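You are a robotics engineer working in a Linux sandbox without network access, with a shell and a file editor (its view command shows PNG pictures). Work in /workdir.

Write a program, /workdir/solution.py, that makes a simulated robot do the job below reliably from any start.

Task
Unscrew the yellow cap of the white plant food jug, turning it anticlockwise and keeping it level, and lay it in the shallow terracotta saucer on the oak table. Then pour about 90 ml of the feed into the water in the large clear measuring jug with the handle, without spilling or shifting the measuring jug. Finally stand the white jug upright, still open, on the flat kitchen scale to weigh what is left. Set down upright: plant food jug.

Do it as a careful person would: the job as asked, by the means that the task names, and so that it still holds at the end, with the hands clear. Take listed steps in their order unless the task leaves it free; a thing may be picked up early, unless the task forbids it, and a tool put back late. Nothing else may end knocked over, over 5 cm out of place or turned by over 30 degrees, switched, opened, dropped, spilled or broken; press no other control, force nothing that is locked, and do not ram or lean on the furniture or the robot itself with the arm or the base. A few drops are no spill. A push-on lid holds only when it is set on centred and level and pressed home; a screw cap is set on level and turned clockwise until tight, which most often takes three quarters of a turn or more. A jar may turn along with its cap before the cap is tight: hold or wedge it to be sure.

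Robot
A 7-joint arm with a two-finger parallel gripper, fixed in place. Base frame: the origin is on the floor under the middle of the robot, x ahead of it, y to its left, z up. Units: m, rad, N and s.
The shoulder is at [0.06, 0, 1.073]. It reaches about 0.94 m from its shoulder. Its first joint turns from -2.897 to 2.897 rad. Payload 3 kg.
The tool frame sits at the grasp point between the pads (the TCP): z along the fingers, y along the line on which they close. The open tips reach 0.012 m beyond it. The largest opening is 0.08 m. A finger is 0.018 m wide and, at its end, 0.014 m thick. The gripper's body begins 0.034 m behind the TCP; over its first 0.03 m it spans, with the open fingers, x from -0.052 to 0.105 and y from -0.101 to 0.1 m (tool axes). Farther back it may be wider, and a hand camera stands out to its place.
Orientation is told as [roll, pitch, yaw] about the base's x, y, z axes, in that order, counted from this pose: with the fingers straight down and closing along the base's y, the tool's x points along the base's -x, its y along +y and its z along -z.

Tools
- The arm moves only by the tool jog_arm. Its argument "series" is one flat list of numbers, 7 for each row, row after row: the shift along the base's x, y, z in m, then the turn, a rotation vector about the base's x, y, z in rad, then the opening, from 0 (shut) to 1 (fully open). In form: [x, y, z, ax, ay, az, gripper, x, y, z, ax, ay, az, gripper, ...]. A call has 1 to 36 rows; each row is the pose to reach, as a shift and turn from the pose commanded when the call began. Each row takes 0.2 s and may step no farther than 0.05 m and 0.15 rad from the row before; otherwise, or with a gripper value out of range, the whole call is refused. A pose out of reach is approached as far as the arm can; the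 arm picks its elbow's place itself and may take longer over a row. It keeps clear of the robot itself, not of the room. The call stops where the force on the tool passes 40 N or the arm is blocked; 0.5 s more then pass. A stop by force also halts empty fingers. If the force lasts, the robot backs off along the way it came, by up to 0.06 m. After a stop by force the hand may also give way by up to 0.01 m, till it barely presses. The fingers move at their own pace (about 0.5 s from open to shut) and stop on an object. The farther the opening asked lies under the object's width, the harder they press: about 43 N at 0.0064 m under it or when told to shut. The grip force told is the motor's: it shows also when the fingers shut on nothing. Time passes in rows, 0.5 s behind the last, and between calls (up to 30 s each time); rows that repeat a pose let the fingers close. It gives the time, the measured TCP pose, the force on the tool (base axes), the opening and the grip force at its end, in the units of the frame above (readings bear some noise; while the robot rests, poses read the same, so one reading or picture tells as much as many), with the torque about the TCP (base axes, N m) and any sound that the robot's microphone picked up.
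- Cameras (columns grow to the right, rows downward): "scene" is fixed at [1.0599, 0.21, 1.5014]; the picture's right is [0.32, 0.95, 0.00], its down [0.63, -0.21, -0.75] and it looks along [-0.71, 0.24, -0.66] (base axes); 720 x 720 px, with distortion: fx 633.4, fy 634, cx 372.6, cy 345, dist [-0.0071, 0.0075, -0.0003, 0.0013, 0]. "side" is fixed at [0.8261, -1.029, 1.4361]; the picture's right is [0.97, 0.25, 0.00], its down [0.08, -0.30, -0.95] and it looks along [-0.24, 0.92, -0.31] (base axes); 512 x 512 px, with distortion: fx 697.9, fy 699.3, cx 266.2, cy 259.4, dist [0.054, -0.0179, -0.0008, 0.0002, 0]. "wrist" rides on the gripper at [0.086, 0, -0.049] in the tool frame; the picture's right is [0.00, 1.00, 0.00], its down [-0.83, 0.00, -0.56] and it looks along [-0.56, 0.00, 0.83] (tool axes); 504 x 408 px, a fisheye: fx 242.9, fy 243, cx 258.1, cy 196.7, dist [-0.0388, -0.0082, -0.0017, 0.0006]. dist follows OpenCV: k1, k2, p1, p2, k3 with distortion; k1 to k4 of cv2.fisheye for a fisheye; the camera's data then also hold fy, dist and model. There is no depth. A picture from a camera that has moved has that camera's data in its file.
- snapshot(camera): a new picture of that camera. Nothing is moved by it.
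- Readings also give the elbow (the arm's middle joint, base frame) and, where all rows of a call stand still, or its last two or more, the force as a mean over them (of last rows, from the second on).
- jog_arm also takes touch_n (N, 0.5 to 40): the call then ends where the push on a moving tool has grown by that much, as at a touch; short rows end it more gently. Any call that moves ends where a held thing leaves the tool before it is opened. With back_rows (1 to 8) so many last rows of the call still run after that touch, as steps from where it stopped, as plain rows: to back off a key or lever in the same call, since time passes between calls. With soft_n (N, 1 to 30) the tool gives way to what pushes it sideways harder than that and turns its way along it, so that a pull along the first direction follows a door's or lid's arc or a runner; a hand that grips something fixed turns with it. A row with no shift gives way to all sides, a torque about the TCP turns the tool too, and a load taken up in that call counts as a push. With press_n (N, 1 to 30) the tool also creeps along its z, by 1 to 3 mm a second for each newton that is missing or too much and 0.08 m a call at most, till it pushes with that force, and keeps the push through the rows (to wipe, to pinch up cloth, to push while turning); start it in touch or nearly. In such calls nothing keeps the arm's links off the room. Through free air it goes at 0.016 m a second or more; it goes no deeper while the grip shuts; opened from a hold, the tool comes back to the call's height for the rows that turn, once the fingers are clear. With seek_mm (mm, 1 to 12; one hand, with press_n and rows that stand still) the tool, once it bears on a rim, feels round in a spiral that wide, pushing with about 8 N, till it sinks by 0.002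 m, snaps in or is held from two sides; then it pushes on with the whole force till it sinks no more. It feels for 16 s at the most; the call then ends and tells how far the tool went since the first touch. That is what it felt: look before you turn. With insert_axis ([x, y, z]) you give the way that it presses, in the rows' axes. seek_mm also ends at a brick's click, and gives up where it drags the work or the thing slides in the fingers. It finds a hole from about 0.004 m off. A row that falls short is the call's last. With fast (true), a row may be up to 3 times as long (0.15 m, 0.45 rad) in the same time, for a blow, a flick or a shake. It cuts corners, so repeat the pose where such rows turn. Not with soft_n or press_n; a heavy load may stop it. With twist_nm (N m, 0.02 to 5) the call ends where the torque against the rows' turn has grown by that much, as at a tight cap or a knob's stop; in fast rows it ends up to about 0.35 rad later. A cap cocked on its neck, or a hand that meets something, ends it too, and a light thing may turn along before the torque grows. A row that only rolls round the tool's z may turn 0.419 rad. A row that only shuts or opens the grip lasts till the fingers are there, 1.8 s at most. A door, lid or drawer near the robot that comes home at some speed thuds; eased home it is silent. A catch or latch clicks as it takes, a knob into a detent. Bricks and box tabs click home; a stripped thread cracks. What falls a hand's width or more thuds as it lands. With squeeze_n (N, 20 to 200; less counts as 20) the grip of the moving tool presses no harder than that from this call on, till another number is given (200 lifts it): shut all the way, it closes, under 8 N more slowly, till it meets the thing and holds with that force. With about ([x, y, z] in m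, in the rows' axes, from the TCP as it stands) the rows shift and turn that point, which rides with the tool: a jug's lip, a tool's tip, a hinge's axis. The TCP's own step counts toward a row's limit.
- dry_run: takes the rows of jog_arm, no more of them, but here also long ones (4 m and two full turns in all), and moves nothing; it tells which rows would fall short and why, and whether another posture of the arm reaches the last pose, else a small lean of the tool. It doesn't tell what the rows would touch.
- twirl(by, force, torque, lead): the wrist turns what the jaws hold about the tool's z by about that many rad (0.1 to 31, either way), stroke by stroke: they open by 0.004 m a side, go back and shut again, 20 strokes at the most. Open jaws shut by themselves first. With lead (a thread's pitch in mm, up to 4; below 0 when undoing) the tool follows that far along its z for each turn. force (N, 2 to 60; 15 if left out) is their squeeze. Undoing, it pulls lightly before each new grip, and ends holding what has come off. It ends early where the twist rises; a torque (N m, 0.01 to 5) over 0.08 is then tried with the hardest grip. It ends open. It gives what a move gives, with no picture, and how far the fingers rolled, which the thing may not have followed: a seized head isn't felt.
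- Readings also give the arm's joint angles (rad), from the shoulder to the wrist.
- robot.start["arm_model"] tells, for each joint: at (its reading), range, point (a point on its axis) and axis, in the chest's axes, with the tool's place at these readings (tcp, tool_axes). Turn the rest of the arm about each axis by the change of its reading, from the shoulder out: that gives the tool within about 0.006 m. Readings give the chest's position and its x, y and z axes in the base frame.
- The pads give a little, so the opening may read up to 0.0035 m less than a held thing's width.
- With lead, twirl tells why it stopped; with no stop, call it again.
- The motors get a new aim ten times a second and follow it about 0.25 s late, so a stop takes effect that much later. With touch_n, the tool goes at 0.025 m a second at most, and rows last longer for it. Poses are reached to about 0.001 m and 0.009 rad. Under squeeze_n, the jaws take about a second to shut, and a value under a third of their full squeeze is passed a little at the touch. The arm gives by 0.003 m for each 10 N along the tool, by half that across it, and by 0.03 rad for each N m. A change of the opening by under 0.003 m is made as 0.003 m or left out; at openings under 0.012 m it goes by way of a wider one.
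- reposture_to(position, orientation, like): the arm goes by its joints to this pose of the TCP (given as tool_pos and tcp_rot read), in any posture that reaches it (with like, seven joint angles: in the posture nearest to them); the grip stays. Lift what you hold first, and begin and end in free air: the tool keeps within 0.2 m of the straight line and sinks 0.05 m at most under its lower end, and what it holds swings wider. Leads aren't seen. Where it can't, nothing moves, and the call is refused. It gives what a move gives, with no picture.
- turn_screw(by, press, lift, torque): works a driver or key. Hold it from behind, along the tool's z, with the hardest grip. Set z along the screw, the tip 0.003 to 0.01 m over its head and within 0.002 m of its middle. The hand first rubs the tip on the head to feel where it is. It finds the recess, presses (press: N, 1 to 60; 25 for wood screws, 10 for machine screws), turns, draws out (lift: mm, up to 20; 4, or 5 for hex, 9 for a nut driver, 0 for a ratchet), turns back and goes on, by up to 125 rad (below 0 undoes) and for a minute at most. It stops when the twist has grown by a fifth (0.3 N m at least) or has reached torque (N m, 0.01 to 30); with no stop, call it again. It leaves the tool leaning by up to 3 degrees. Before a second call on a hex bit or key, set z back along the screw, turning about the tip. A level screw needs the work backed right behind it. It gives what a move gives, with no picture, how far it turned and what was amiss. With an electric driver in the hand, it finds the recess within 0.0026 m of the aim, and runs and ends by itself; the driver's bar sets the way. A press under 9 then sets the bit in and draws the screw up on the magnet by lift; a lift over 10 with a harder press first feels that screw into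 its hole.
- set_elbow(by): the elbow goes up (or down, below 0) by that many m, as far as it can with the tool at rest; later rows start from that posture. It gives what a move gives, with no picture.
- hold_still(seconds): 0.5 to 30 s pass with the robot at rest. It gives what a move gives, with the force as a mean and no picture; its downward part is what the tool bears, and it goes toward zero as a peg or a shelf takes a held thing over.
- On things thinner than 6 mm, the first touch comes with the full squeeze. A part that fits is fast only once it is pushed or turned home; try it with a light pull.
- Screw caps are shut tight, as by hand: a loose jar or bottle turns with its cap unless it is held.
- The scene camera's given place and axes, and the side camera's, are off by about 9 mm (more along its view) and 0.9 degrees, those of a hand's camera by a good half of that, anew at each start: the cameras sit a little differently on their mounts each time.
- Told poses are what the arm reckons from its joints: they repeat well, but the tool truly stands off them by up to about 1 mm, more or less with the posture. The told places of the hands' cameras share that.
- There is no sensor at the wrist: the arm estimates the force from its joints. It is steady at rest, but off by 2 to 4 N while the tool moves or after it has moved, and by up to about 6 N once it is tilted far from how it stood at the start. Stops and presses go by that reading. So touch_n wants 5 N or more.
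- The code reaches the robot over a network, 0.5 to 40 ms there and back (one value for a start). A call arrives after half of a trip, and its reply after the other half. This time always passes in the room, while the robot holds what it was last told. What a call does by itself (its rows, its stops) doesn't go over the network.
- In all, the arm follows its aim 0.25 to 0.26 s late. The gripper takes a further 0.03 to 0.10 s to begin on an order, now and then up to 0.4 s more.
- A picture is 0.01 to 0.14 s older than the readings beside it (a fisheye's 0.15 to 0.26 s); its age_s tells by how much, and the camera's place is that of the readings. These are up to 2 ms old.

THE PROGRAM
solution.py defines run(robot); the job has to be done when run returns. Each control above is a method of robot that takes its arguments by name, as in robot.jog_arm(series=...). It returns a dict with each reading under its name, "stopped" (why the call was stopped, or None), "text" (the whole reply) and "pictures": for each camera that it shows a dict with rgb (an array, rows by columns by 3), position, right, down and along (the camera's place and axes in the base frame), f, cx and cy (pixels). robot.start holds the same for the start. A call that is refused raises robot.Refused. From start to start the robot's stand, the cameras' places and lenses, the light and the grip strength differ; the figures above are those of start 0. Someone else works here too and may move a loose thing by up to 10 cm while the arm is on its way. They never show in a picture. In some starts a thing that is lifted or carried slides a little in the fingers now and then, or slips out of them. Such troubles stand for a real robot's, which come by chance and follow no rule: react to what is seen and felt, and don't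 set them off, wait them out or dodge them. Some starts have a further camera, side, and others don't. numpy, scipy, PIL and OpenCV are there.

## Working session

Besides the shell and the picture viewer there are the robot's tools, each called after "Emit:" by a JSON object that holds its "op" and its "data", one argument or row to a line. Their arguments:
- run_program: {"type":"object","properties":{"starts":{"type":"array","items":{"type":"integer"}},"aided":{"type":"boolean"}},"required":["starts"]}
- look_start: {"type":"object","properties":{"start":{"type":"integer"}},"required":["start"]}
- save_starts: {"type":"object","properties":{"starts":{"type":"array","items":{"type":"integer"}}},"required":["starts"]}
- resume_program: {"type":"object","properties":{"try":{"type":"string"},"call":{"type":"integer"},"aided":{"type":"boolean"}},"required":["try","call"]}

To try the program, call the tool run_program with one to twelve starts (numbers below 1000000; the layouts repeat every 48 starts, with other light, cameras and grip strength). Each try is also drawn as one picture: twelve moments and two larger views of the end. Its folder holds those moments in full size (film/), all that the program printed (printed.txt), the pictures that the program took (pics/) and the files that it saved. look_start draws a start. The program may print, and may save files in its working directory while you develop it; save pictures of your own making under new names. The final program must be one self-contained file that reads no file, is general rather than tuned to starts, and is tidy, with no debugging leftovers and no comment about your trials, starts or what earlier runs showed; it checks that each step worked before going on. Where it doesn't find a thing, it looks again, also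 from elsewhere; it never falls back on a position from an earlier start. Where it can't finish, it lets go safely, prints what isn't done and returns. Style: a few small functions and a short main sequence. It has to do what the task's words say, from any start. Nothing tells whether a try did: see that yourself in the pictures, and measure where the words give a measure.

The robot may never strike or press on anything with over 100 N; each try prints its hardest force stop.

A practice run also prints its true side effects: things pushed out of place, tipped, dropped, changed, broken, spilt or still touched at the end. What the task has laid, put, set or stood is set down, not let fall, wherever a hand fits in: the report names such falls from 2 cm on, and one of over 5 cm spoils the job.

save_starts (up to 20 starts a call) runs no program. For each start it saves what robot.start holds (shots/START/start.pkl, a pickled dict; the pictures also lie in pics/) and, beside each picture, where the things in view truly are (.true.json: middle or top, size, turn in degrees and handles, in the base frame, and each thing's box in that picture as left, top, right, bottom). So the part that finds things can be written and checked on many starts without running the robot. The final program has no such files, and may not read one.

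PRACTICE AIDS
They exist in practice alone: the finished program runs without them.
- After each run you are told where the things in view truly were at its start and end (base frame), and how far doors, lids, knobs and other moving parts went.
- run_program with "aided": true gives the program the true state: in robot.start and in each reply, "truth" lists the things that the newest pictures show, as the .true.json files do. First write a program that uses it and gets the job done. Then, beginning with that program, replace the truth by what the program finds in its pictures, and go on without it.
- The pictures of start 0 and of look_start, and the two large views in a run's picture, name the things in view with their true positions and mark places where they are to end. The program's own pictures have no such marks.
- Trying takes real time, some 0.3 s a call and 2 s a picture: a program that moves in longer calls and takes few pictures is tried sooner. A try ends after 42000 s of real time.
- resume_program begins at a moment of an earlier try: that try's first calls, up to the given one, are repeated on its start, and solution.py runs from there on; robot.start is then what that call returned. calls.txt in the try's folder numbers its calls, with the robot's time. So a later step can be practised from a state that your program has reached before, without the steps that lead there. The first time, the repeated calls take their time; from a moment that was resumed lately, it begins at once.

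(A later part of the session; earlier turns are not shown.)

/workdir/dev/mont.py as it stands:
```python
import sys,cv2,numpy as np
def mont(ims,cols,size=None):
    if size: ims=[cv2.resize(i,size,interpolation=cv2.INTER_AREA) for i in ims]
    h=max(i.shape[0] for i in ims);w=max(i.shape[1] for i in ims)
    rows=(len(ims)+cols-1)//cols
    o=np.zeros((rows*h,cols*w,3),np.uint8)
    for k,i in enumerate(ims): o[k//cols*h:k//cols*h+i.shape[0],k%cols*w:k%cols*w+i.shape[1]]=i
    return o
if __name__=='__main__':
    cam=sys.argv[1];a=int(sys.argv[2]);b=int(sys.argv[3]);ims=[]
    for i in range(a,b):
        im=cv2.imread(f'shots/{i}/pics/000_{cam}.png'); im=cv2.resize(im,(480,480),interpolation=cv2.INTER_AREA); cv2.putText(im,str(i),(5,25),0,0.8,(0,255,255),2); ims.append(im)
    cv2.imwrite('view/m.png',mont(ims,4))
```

View /workdir/view/m.png

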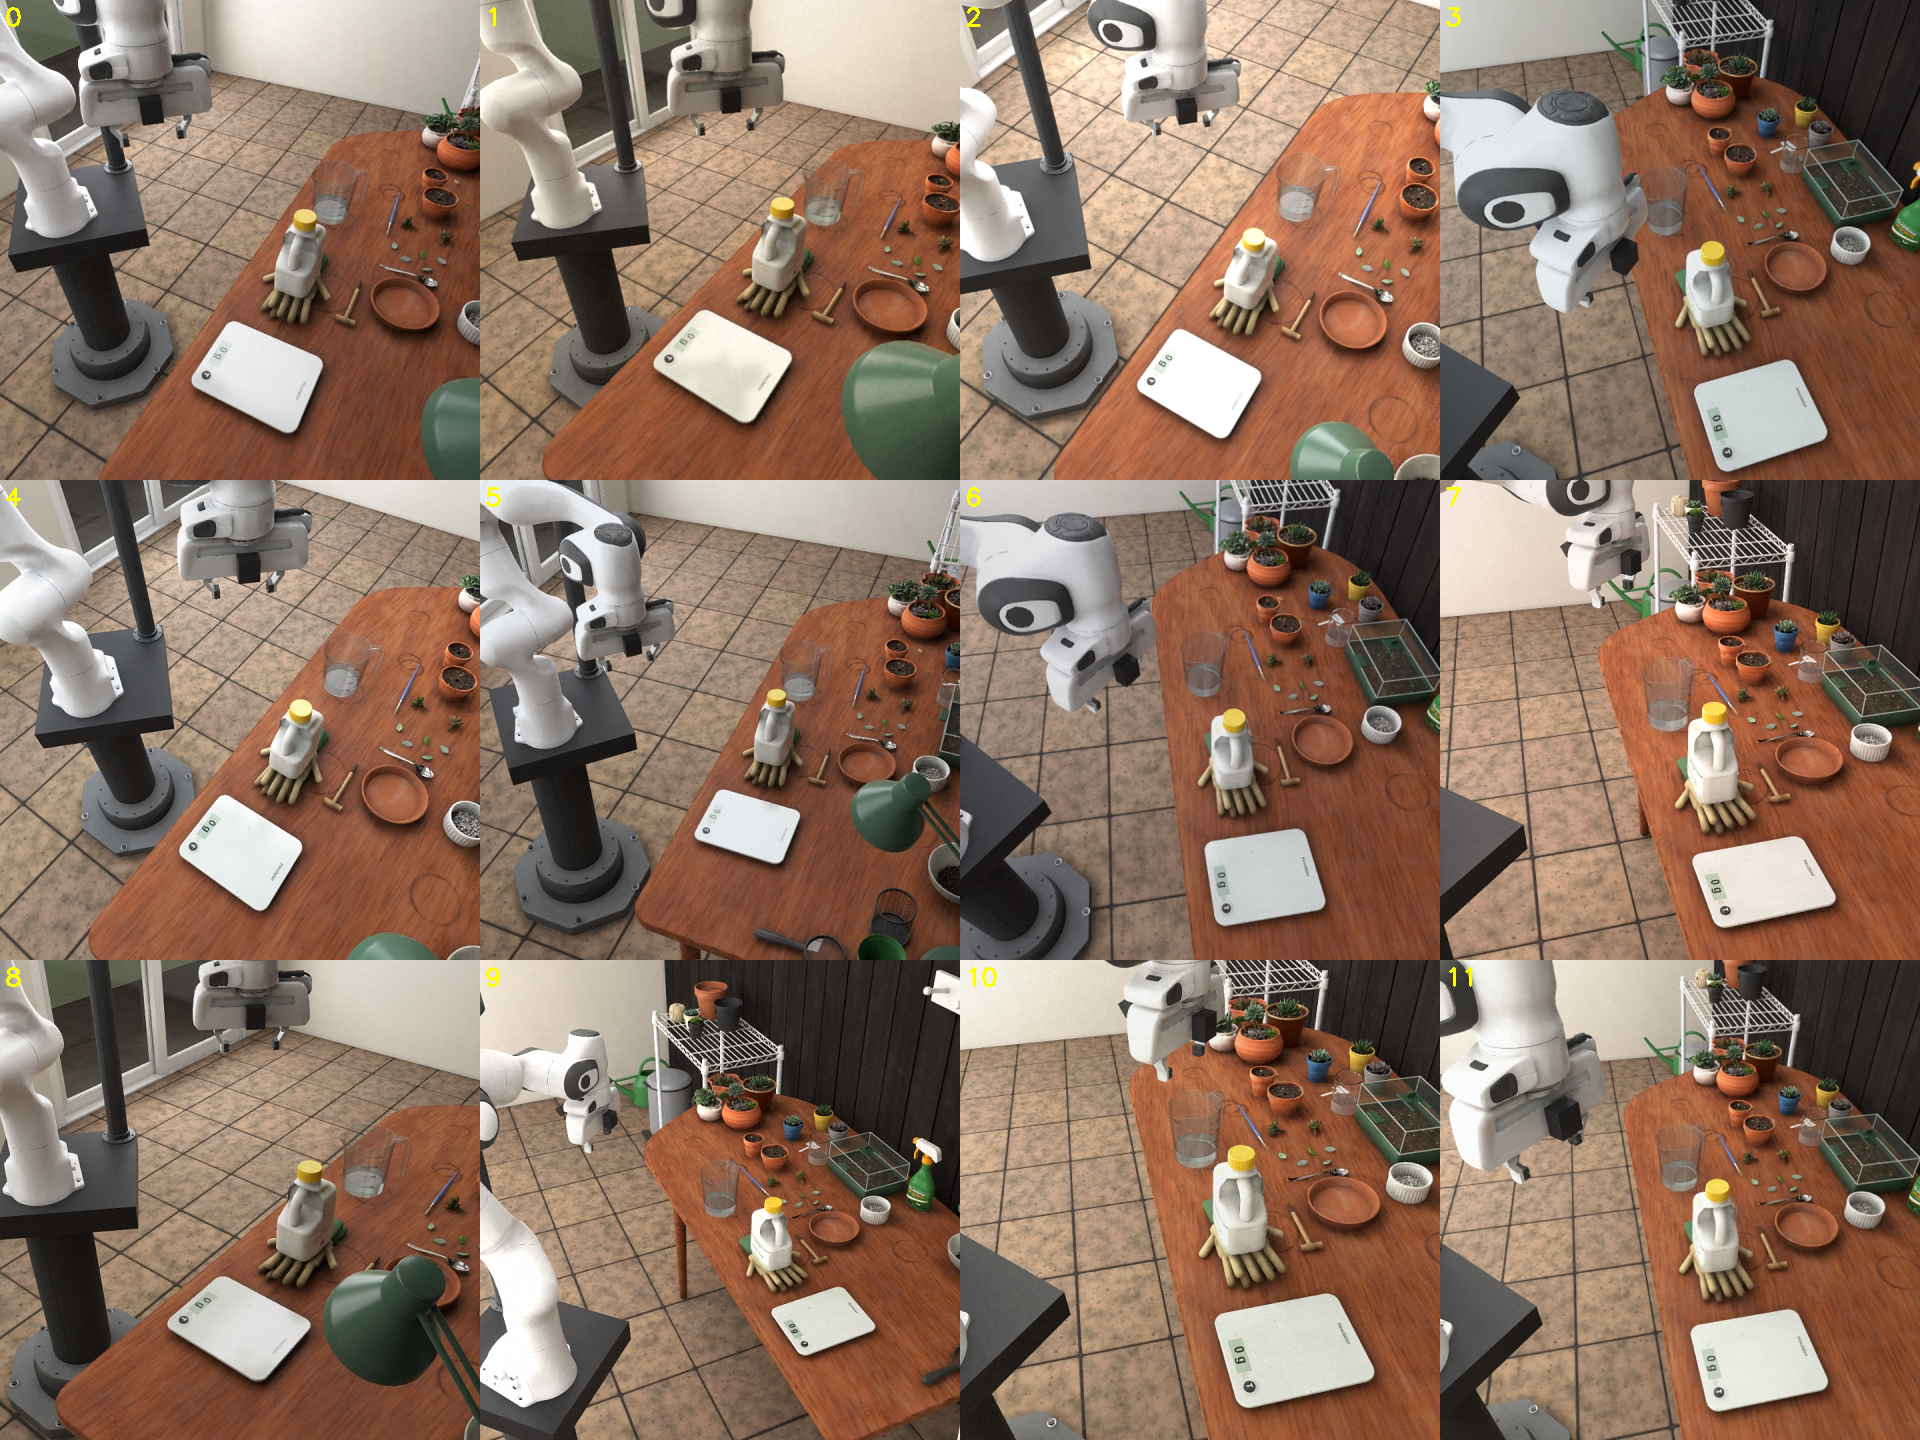

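```bash
cd /workdir; cat > dev/tab.py <<'E'
import json,pickle,glob,numpy as np
allth={}
for i in range(60):
    d=pickle.load(open(f'shots/{i}/start.pkl','rb'))
    th={}
    for f in glob.glob(f'shots/{i}/pics/*.true.json'):
        for t in json.load(open(f))['things']: th[t['name']]=t
    j=th['plant food jug'];m=th.get('measuring jug',{'centre':[0,0,0],'yaw':0});s=th['kitchen scale pan']
    print(i,np.round(d['tool_pos'],2),'J',j['centre'],j['yaw'],'M',np.round(np.subtract(m['centre'],j['centre'])[:2],3),m['yaw'],'S',np.round(np.subtract(s['top'],j['centre'])[:2],3),'cam',np.round(d['pictures']['scene']['position'],2),len(d['pictures']), len(th))
    for k,t in th.items():
        if k not in allth: allth[k]=(np.round(np.subtract(t.get('centre',t.get('top')),j['centre'][:2]+[0]),3),t)
for k,v in allth.items(): print(k,v)
E
python3 dev/tab.py; python3 dev/mont.py scene 12 28
```

```text
0 [0.41 0.25 1.15] J [0.46, 0.531, 0.845] -45.0 M [-0.225  0.212] 85.0 S [ 0.203 -0.151] cam [1.06 0.21 1.5 ] 3 4
1 [0.38 0.39 1.1 ] J [0.424, 0.495, 0.845] -45.0 M [-0.225  0.213] 85.0 S [ 0.204 -0.15 ] cam [1.1  0.26 1.43] 3 9
2 [0.27 0.44 1.2 ] J [0.353, 0.566, 0.845] -45.0 M [-0.225  0.212] 85.0 S [ 0.204 -0.15 ] cam [1.06 0.27 1.92] 3 4
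3 [0.36 0.33 1.1 ] J [0.424, 0.566, 0.845] -45.0 M [-0.225  0.212] 85.0 S [ 0.204 -0.15 ] cam [0.65 0.01 1.65] 3 7
4 [0.29 0.39 1.2 ] J [0.353, 0.495, 0.845] -45.0 M [-0.225  0.213] 85.0 S [ 0.204 -0.15 ] cam [0.87 0.28 1.64] 3 4
5 [0.41 0.17 1.17] J [0.389, 0.531, 0.845] -45.0 M [-0.225  0.212] 85.0 S [ 0.204 -0.151] cam [ 1.5  -0.08  1.97] 3 4
6 [0.33 0.36 1.11] J [0.46, 0.531, 0.845] -45.0 M [-0.225  0.212] 85.0 S [ 0.203 -0.151] cam [0.75 0.04 1.67] 3 6
7 [0.22 0.47 1.14] J [0.424, 0.495, 0.845] -45.0 M [-0.225  0.213] 85.0 S [ 0.204 -0.15 ] cam [ 0.91 -0.45  1.63] 3 4
8 [0.29 0.46 1.17] J [0.354, 0.566, 0.845] -45.0 M [-0.225  0.212] 85.0 S [ 0.203 -0.15 ] cam [1.34 0.31 1.59] 3 5
9 [-0.02  0.46  1.1 ] J [0.424, 0.566, 0.845] -45.0 M [-0.225  0.212] 85.0 S [ 0.204 -0.15 ] cam [ 0.79 -0.79  1.96] 3 3
10 [0.26 0.47 1.1 ] J [0.354, 0.495, 0.845] -45.0 M [-0.225  0.213] 85.0 S [ 0.203 -0.15 ] cam [ 0.69 -0.15  1.49] 3 7
11 [0.32 0.22 1.18] J [0.389, 0.531, 0.845] -45.0 M [-0.225  0.212] 85.0 S [ 0.203 -0.15 ] cam [ 0.73 -0.09  1.53] 3 4
12 [0.12 0.44 1.16] J [0.459, 0.531, 0.845] -45.0 M [-0.225  0.212] 85.0 S [ 0.204 -0.15 ] cam [ 0.76 -0.21  1.95] 3 4
13 [0.39 0.14 1.13] J [0.424, 0.495, 0.845] -45.0 M [-0.225  0.213] 85.0 S [ 0.204 -0.15 ] cam [0.97 0.22 1.59] 3 4
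14 [-0.02  0.42  1.15] J [0.353, 0.566, 0.845] -45.0 M [-0.225  0.212] 85.0 S [ 0.204 -0.15 ] cam [ 0.85 -0.4   1.65] 3 3
15 [0.39 0.17 1.11] J [0.424, 0.566, 0.845] -45.0 M [-0.225  0.212] 85.0 S [ 0.204 -0.15 ] cam [ 0.7  -0.12  1.52] 3 5
16 [0.27 0.49 1.15] J [0.354, 0.495, 0.845] -45.0 M [-0.225  0.213] 85.0 S [ 0.203 -0.15 ] cam [1.32 0.22 2.24] 3 6
17 [-0.04  0.49  1.15] J [0.389, 0.531, 0.845] -45.0 M [-0.225  0.212] 85.0 S [ 0.203 -0.15 ] cam [ 0.79 -0.39  1.76] 3 3
18 [0.43 0.16 1.13] J [0.46, 0.531, 0.845] -45.0 M [-0.225  0.212] 85.0 S [ 0.203 -0.151] cam [ 0.78 -0.14  1.49] 3 5
19 [0.18 0.53 1.16] J [0.424, 0.495, 0.845] -45.0 M [-0.225  0.213] 85.0 S [ 0.204 -0.15 ] cam [1.   0.32 1.59] 3 4
20 [0.11 0.47 1.14] J [0.354, 0.566, 0.845] -45.0 M [-0.225  0.212] 85.0 S [ 0.203 -0.15 ] cam [1.24 0.2  1.7 ] 3 4
21 [-0.01  0.48  1.1 ] J [0.424, 0.566, 0.845] -45.0 M [-0.225  0.212] 85.0 S [ 0.204 -0.15 ] cam [ 0.57 -0.96  1.77] 3 3
22 [0.11 0.39 1.15] J [0.354, 0.495, 0.845] -45.0 M [-0.225  0.213] 85.0 S [ 0.203 -0.15 ] cam [ 0.46 -0.14  1.63] 3 4
23 [0.4  0.26 1.14] J [0.389, 0.531, 0.845] -45.0 M [-0.225  0.212] 85.0 S [ 0.204 -0.151] cam [1.35 0.24 1.63] 3 5
24 [0.01 0.45 1.16] J [0.46, 0.531, 0.845] -45.0 M [-0.225  0.212] 85.0 S [ 0.203 -0.151] cam [ 0.6  -0.62  1.62] 3 3
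25 [0.11 0.48 1.11] J [0.424, 0.495, 0.845] -45.0 M [-0.225  0.213] 85.0 S [ 0.204 -0.15 ] cam [1.31 0.13 1.71] 3 4
26 [0.46 0.21 1.1 ] J [0.353, 0.566, 0.845] -45.0 M [-0.225  0.212] 85.0 S [ 0.204 -0.15 ] cam [1.19 0.03 1.68] 3 6
27 [0.38 0.24 1.15] J [0.424, 0.566, 0.845] -45.0 M [-0.225  0.212] 85.0 S [ 0.204 -0.15 ] cam [1.07 0.22 1.42] 3 4
28 [0.13 0.36 1.11] J [0.354, 0.495, 0.845] -45.0 M [-0.225  0.213] 85.0 S [ 0.203 -0.15 ] cam [1.22 0.02 1.67] 3 4
29 [0.28 0.26 1.18] J [0.389, 0.531, 0.845] -45.0 M [-0.225  0.212] 85.0 S [ 0.204 -0.151] cam [ 0.69 -0.25  1.32] 3 4
30 [0.02 0.4  1.18] J [0.424, 0.495, 0.845] -45.0 M [-0.225  0.213] 85.0 S [ 0.204 -0.15 ] cam [ 0.74 -0.5   1.73] 3 3
31 [0.13 0.52 1.18] J [0.353, 0.566, 0.845] -45.0 M [-0.225  0.212] 85.0 S [ 0.204 -0.15 ] cam [0.59 0.06 1.68] 3 4
32 [0.35 0.34 1.1 ] J [0.424, 0.566, 0.845] -45.0 M [-0.225  0.212] 85.0 S [ 0.204 -0.15 ] cam [1.34 0.25 1.68] 3 7
33 [0.3  0.38 1.19] J [0.354, 0.495, 0.845] -45.0 M [-0.225  0.213] 85.0 S [ 0.203 -0.15 ] cam [0.8  0.23 1.67] 3 4
34 [0.27 0.49 1.16] J [0.389, 0.531, 0.845] -45.0 M [-0.225  0.212] 85.0 S [ 0.204 -0.151] cam [ 0.88 -0.32  1.74] 3 6
35 [-0.    0.39  1.16] J [0.424, 0.495, 0.845] -45.0 M [-0.225  0.213] 85.0 S [ 0.204 -0.15 ] cam [ 0.59 -0.34  1.43] 3 3
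36 [-0.07  0.51  1.16] J [0.353, 0.566, 0.845] -45.0 M [-0.225  0.212] 85.0 S [ 0.204 -0.15 ] cam [0.96 0.24 1.5 ] 3 3
37 [0.03 0.38 1.1 ] J [0.424, 0.566, 0.845] -45.0 M [-0.225  0.212] 85.0 S [ 0.204 -0.15 ] cam [ 0.89 -0.46  1.61] 3 3
38 [0.37 0.15 1.18] J [0.354, 0.495, 0.845] -45.0 M [-0.225  0.213] 85.0 S [ 0.203 -0.15 ] cam [1.15 0.23 1.85] 3 4
39 [0.46 0.08 1.15] J [0.389, 0.531, 0.845] -45.0 M [-0.225  0.212] 85.0 S [ 0.204 -0.151] cam [1.59 0.05 1.94] 3 3
40 [0.09 0.42 1.1 ] J [0.354, 0.495, 0.845] -45.0 M [-0.225  0.213] 85.0 S [ 0.203 -0.15 ] cam [ 0.85 -0.31  1.78] 3 5
41 [0.03 0.46 1.15] J [0.389, 0.531, 0.845] -45.0 M [-0.225  0.212] 85.0 S [ 0.204 -0.151] cam [ 0.82 -0.38  1.74] 3 4
42 [0.5  0.14 1.15] J [0.354, 0.495, 0.845] -45.0 M [-0.225  0.213] 85.0 S [ 0.203 -0.15 ] cam [0.93 0.29 1.58] 3 5
43 [0.27 0.4  1.13] J [0.389, 0.531, 0.845] -45.0 M [-0.225  0.212] 85.0 S [ 0.204 -0.151] cam [ 0.76 -0.41  1.72] 3 6
44 [0.22 0.48 1.13] J [0.354, 0.495, 0.845] -45.0 M [-0.225  0.213] 85.0 S [ 0.203 -0.15 ] cam [1.27 0.12 1.65] 3 6
45 [0.25 0.41 1.19] J [0.389, 0.531, 0.845] -45.0 M [-0.225  0.212] 85.0 S [ 0.204 -0.151] cam [ 0.46 -0.16  1.59] 3 4
46 [-0.    0.42  1.19] J [0.389, 0.531, 0.845] -45.0 M [-0.225  0.212] 85.0 S [ 0.203 -0.15 ] cam [0.67 0.04 1.7 ] 3 3
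47 [0.13 0.47 1.2 ] J [0.389, 0.531, 0.845] -45.0 M [-0.225  0.212] 85.0 S [ 0.204 -0.151] cam [1.36 0.3  1.63] 3 4
48 [-0.02  0.49  1.11] J [0.46, 0.531, 0.845] -45.0 M [-0.225  0.212] 85.0 S [ 0.203 -0.151] cam [ 0.94 -0.34  1.77] 3 3
49 [0.06 0.42 1.12] J [0.424, 0.495, 0.845] -45.0 M [-0.225  0.213] 85.0 S [ 0.204 -0.15 ] cam [ 1.52 -0.08  2.02] 3 4
50 [0.38 0.24 1.15] J [0.353, 0.566, 0.845] -45.0 M [-0.225  0.212] 85.0 S [ 0.204 -0.15 ] cam [1.58 0.07 1.88] 3 5
51 [0.4  0.1  1.12] J [0.424, 0.566, 0.845] -45.0 M [-0.225  0.212] 85.0 S [ 0.204 -0.15 ] cam [1.29 0.11 1.69] 3 3
52 [0.3  0.42 1.15] J [0.353, 0.495, 0.845] -45.0 M [-0.225  0.213] 85.0 S [ 0.204 -0.15 ] cam [0.95 0.16 1.5 ] 3 6
53 [-0.08  0.44  1.18] J [0.389, 0.531, 0.845] -45.0 M [-0.225  0.212] 85.0 S [ 0.204 -0.151] cam [1.03 0.18 1.44] 3 3
54 [-0.03  0.39  1.16] J [0.459, 0.531, 0.845] -45.0 M [-0.225  0.212] 85.0 S [ 0.204 -0.15 ] cam [ 0.59 -0.35  1.44] 3 3
55 [0.16 0.5  1.11] J [0.424, 0.495, 0.845] -45.0 M [-0.225  0.213] 85.0 S [ 0.204 -0.15 ] cam [ 0.83 -0.39  1.76] 3 5
56 [0.05 0.5  1.15] J [0.354, 0.566, 0.845] -45.0 M [-0.225  0.212] 85.0 S [ 0.203 -0.15 ] cam [ 0.63 -0.01  1.61] 3 4
57 [0.15 0.51 1.16] J [0.424, 0.566, 0.845] -45.0 M [-0.225  0.212] 85.0 S [ 0.204 -0.15 ] cam [1.28 0.16 1.73] 3 4
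58 [0.36 0.42 1.17] J [0.354, 0.495, 0.845] -45.0 M [-0.225  0.213] 85.0 S [ 0.203 -0.15 ] cam [0.95 0.4  1.58] 3 5
59 [0.13 0.54 1.19] J [0.389, 0.531, 0.845] -45.0 M [-0.225  0.212] 85.0 S [ 0.203 -0.15 ] cam [ 0.95 -0.22  1.78] 3 4
plant food jug (array([0.   , 0.   , 0.845]), {'name': 'plant food jug', 'centre': [0.46, 0.531, 0.845], 'size': [0.119, 0.083, 0.187], 'yaw': -45.0, 'tilt': 0, 'foot_top_z': [0.751, 0.939], 'handles': [[0.491, 0.5, 0.859]], 'box': [412, 334, 489, 447]})
measuring jug (array([-0.225,  0.212,  0.792]), {'name': 'measuring jug', 'centre': [0.235, 0.743, 0.792], 'size': [0.173, 0.12, 0.145], 'yaw': 85.0, 'tilt': 0, 'foot_top_z': [0.72, 0.865], 'handles': [[0.242, 0.823, 0.8]], 'box': [466, 241, 556, 338]})
kitchen scale pan (array([ 0.203, -0.151,  0.738]), {'name': 'kitchen scale pan', 'top': [0.663, 0.38, 0.738], 'size': [0.146, 0.14], 'yaw': -45.0})
lid (array([0.   , 0.   , 0.931]), {'name': 'lid', 'centre': [0.46, 0.531, 0.931], 'size': [0.048, 0.048, 0.022], 'yaw': -45.0, 'tilt': 0, 'foot_top_z': [0.92, 0.942], 'box': [439, 314, 475, 348]})
right work glove (array([0.018, 0.016, 0.744]), {'name': 'right work glove', 'centre': [0.442, 0.511, 0.744], 'size': [0.241, 0.135, 0.022], 'yaw': -38.0, 'tilt': 0, 'foot_top_z': [0.733, 0.755], 'box': [395, 371, 495, 477]})
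left work glove (array([-0.017, -0.011,  0.728]), {'name': 'left work glove', 'centre': [0.407, 0.484, 0.728], 'size': [0.241, 0.135, 0.022], 'yaw': -45.0, 'tilt': 0, 'foot_top_z': [0.717, 0.739], 'box': [384, 381, 501, 472]})
kitchen scale (array([ 0.191, -0.163,  0.729]), {'name': 'kitchen scale', 'centre': [0.615, 0.332, 0.729], 'size': [0.17, 0.22, 0.018], 'yaw': -45.0, 'tilt': 0, 'foot_top_z': [0.72, 0.738], 'box': [260, 465, 468, 635]})
wooden dibber (array([0.082, 0.107, 0.726]), {'name': 'wooden dibber', 'centre': [0.506, 0.602, 0.726], 'size': [0.139, 0.044, 0.014], 'yaw': -45.0, 'tilt': 1, 'foot_top_z': [0.717, 0.734], 'box': [498, 422, 550, 488]})
kitchen scale tare button (array([ 0.169, -0.262,  0.739]), {'name': 'kitchen scale tare button', 'centre': [0.593, 0.233, 0.739], 'handles': [[0.593, 0.233, 0.741]], 'moves': 'slides', 'axis': [0.0, 0.0, -1.0], 'now': -0.0, 'shut_open': [0.0, 0.002], 'box': [276, 531, 291, 545]})
```

View /workdir/view/m.png

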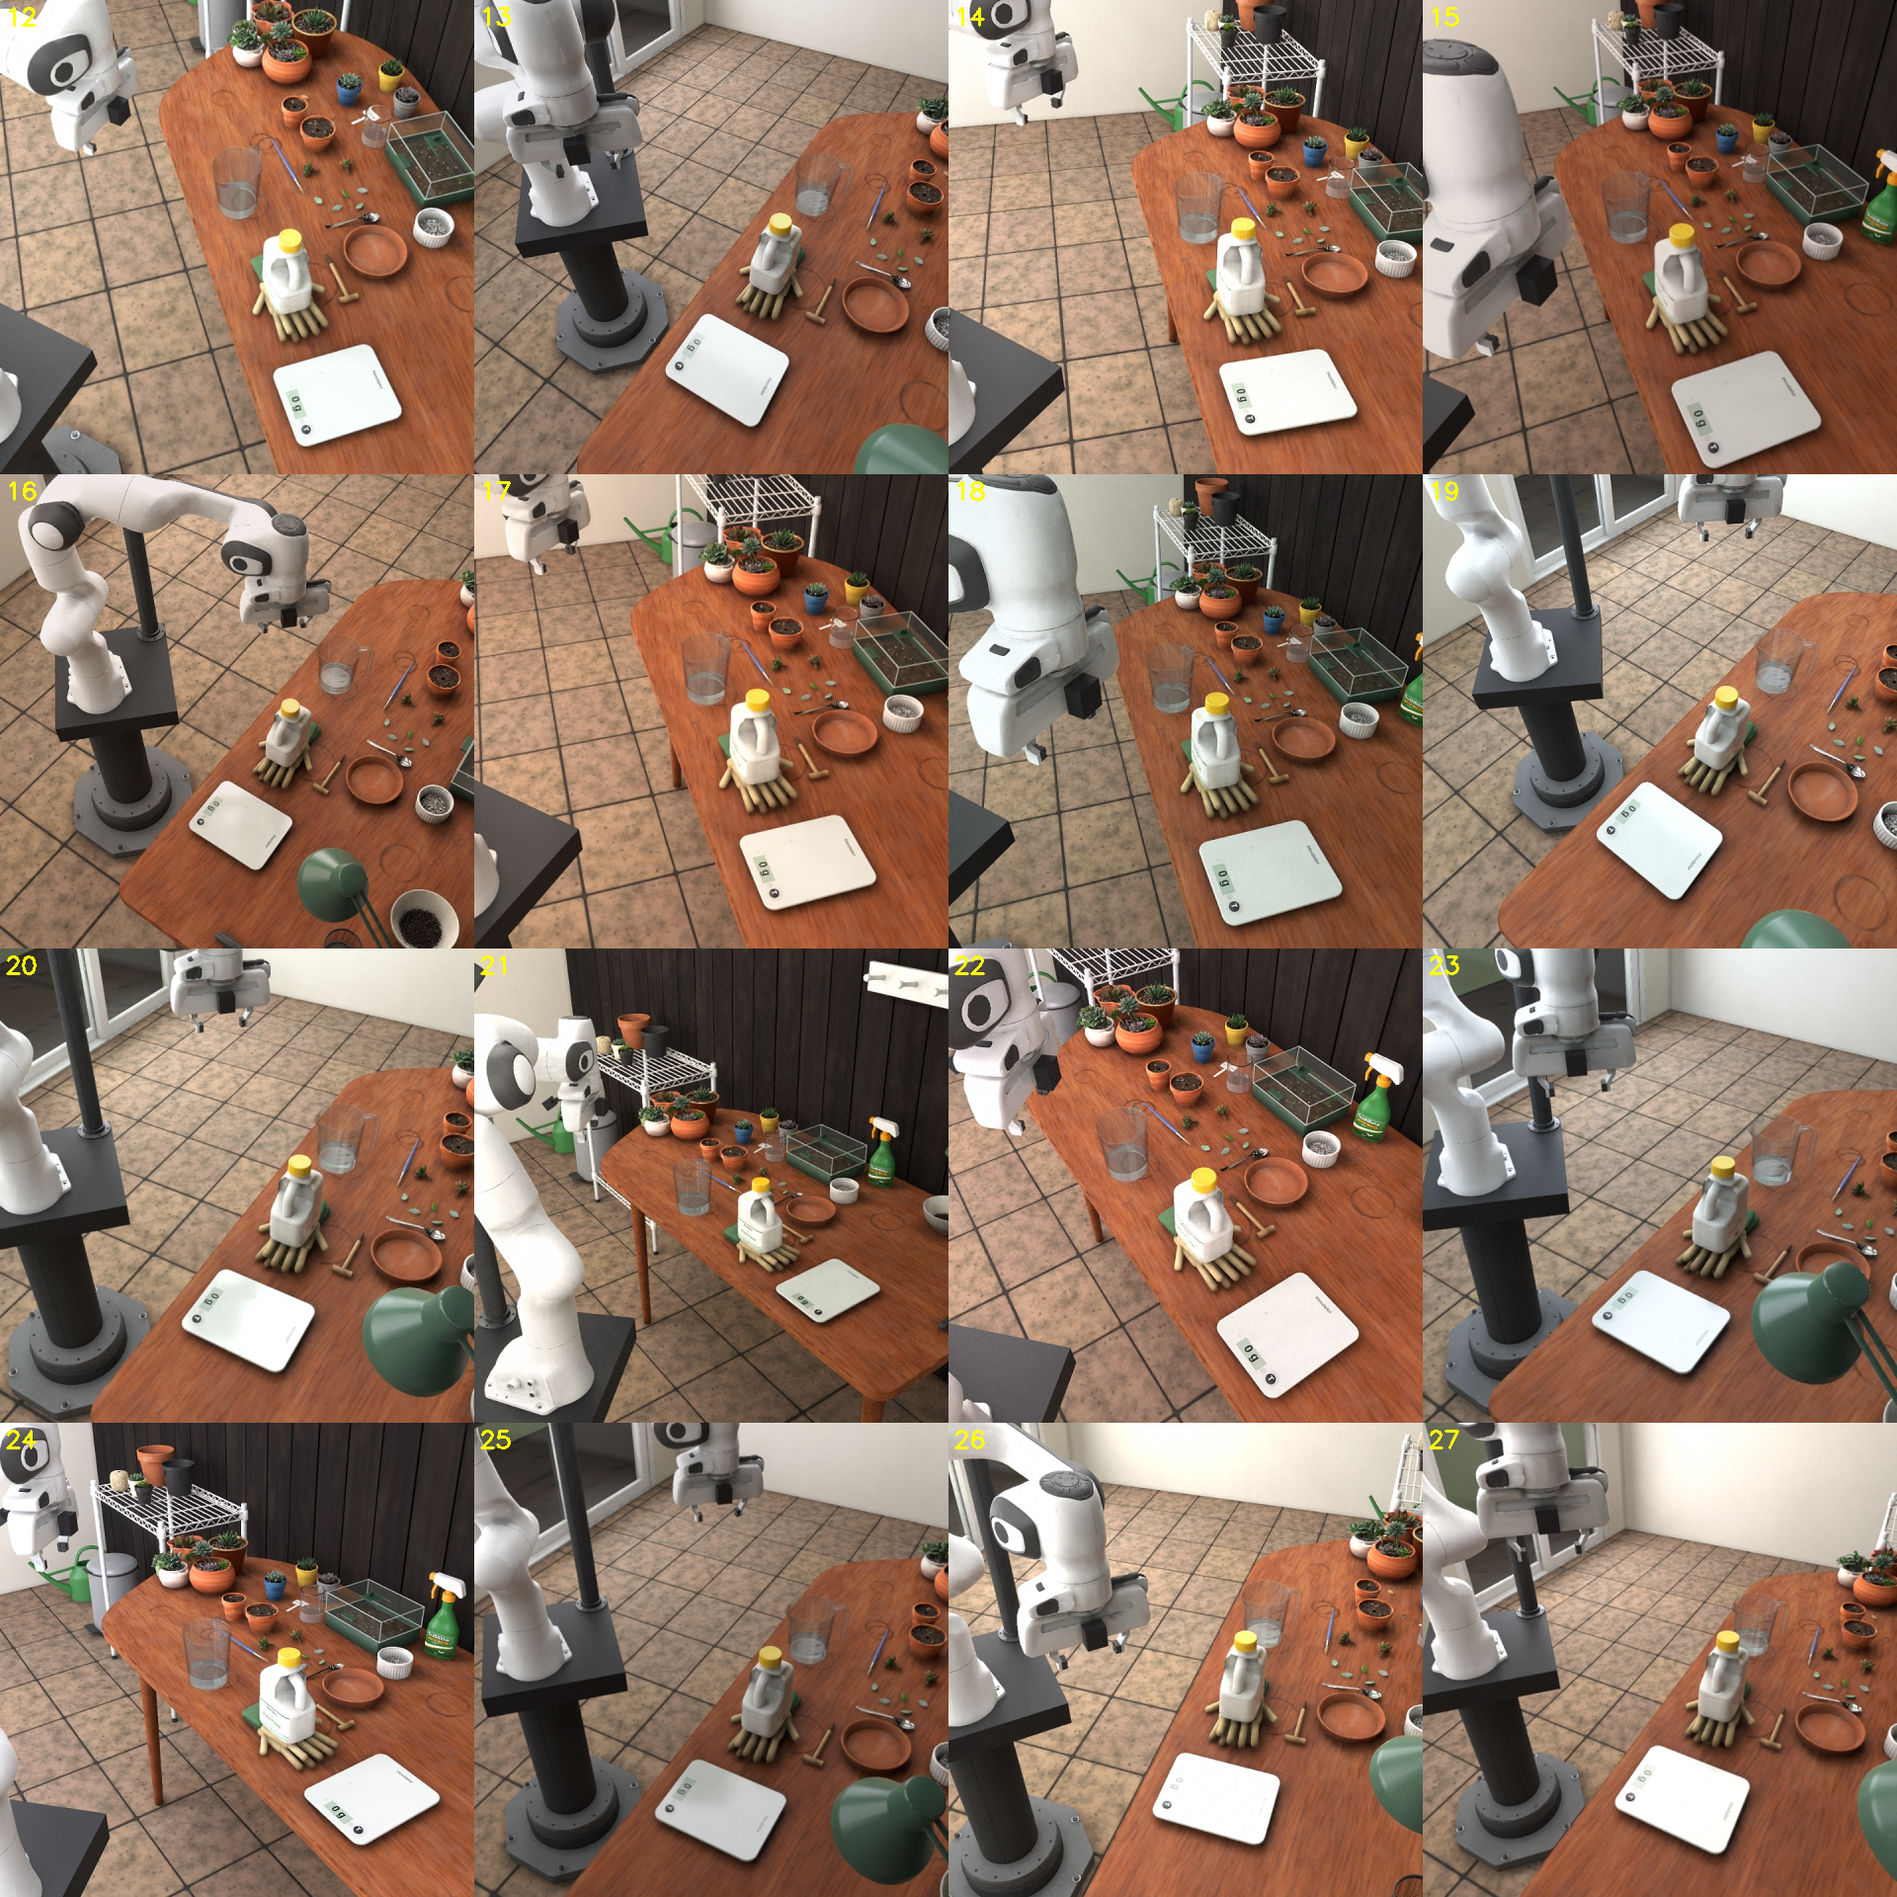

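```bash
cd /workdir; cat > dev/crop.py <<'E'
import sys,json,cv2,numpy as np
from mont import mont
name=sys.argv[1]; ims=[]
for a in sys.argv[2:]:
    i,cam=a.split(':')
    im=cv2.imread(f'shots/{i}/pics/000_{cam}.png')
    t=[t for t in json.load(open(f'shots/{i}/pics/000_{cam}.true.json'))['things'] if t['name']==name][0]
    l,tp,r,b=t['box']; cx,cy=(l+r)//2,(tp+b)//2; s=int(max(r-l,b-tp)*0.7)
    c=cv2.getRectSubPix(im,(2*s,2*s),(cx,cy)); ims.append(cv2.resize(c,(480,480),interpolation=cv2.INTER_CUBIC))
cv2.imwrite('view/m.png',mont(ims,4))
E
python3 dev/crop.py "plant food jug" 10:scene 24:scene 29:scene 27:scene 1:side 2:side 3:side 4:side 1:wrist 10:wrist 58:wrist 32:wrist; cp view/m.png view/a.png;  python3 dev/crop.py "measuring jug" 10:scene 24:scene 29:scene 27:scene 1:side 2:side 3:side 4:side 9:wrist 17:wrist 36:wrist 31:wrist
```

```text
(no output)
```

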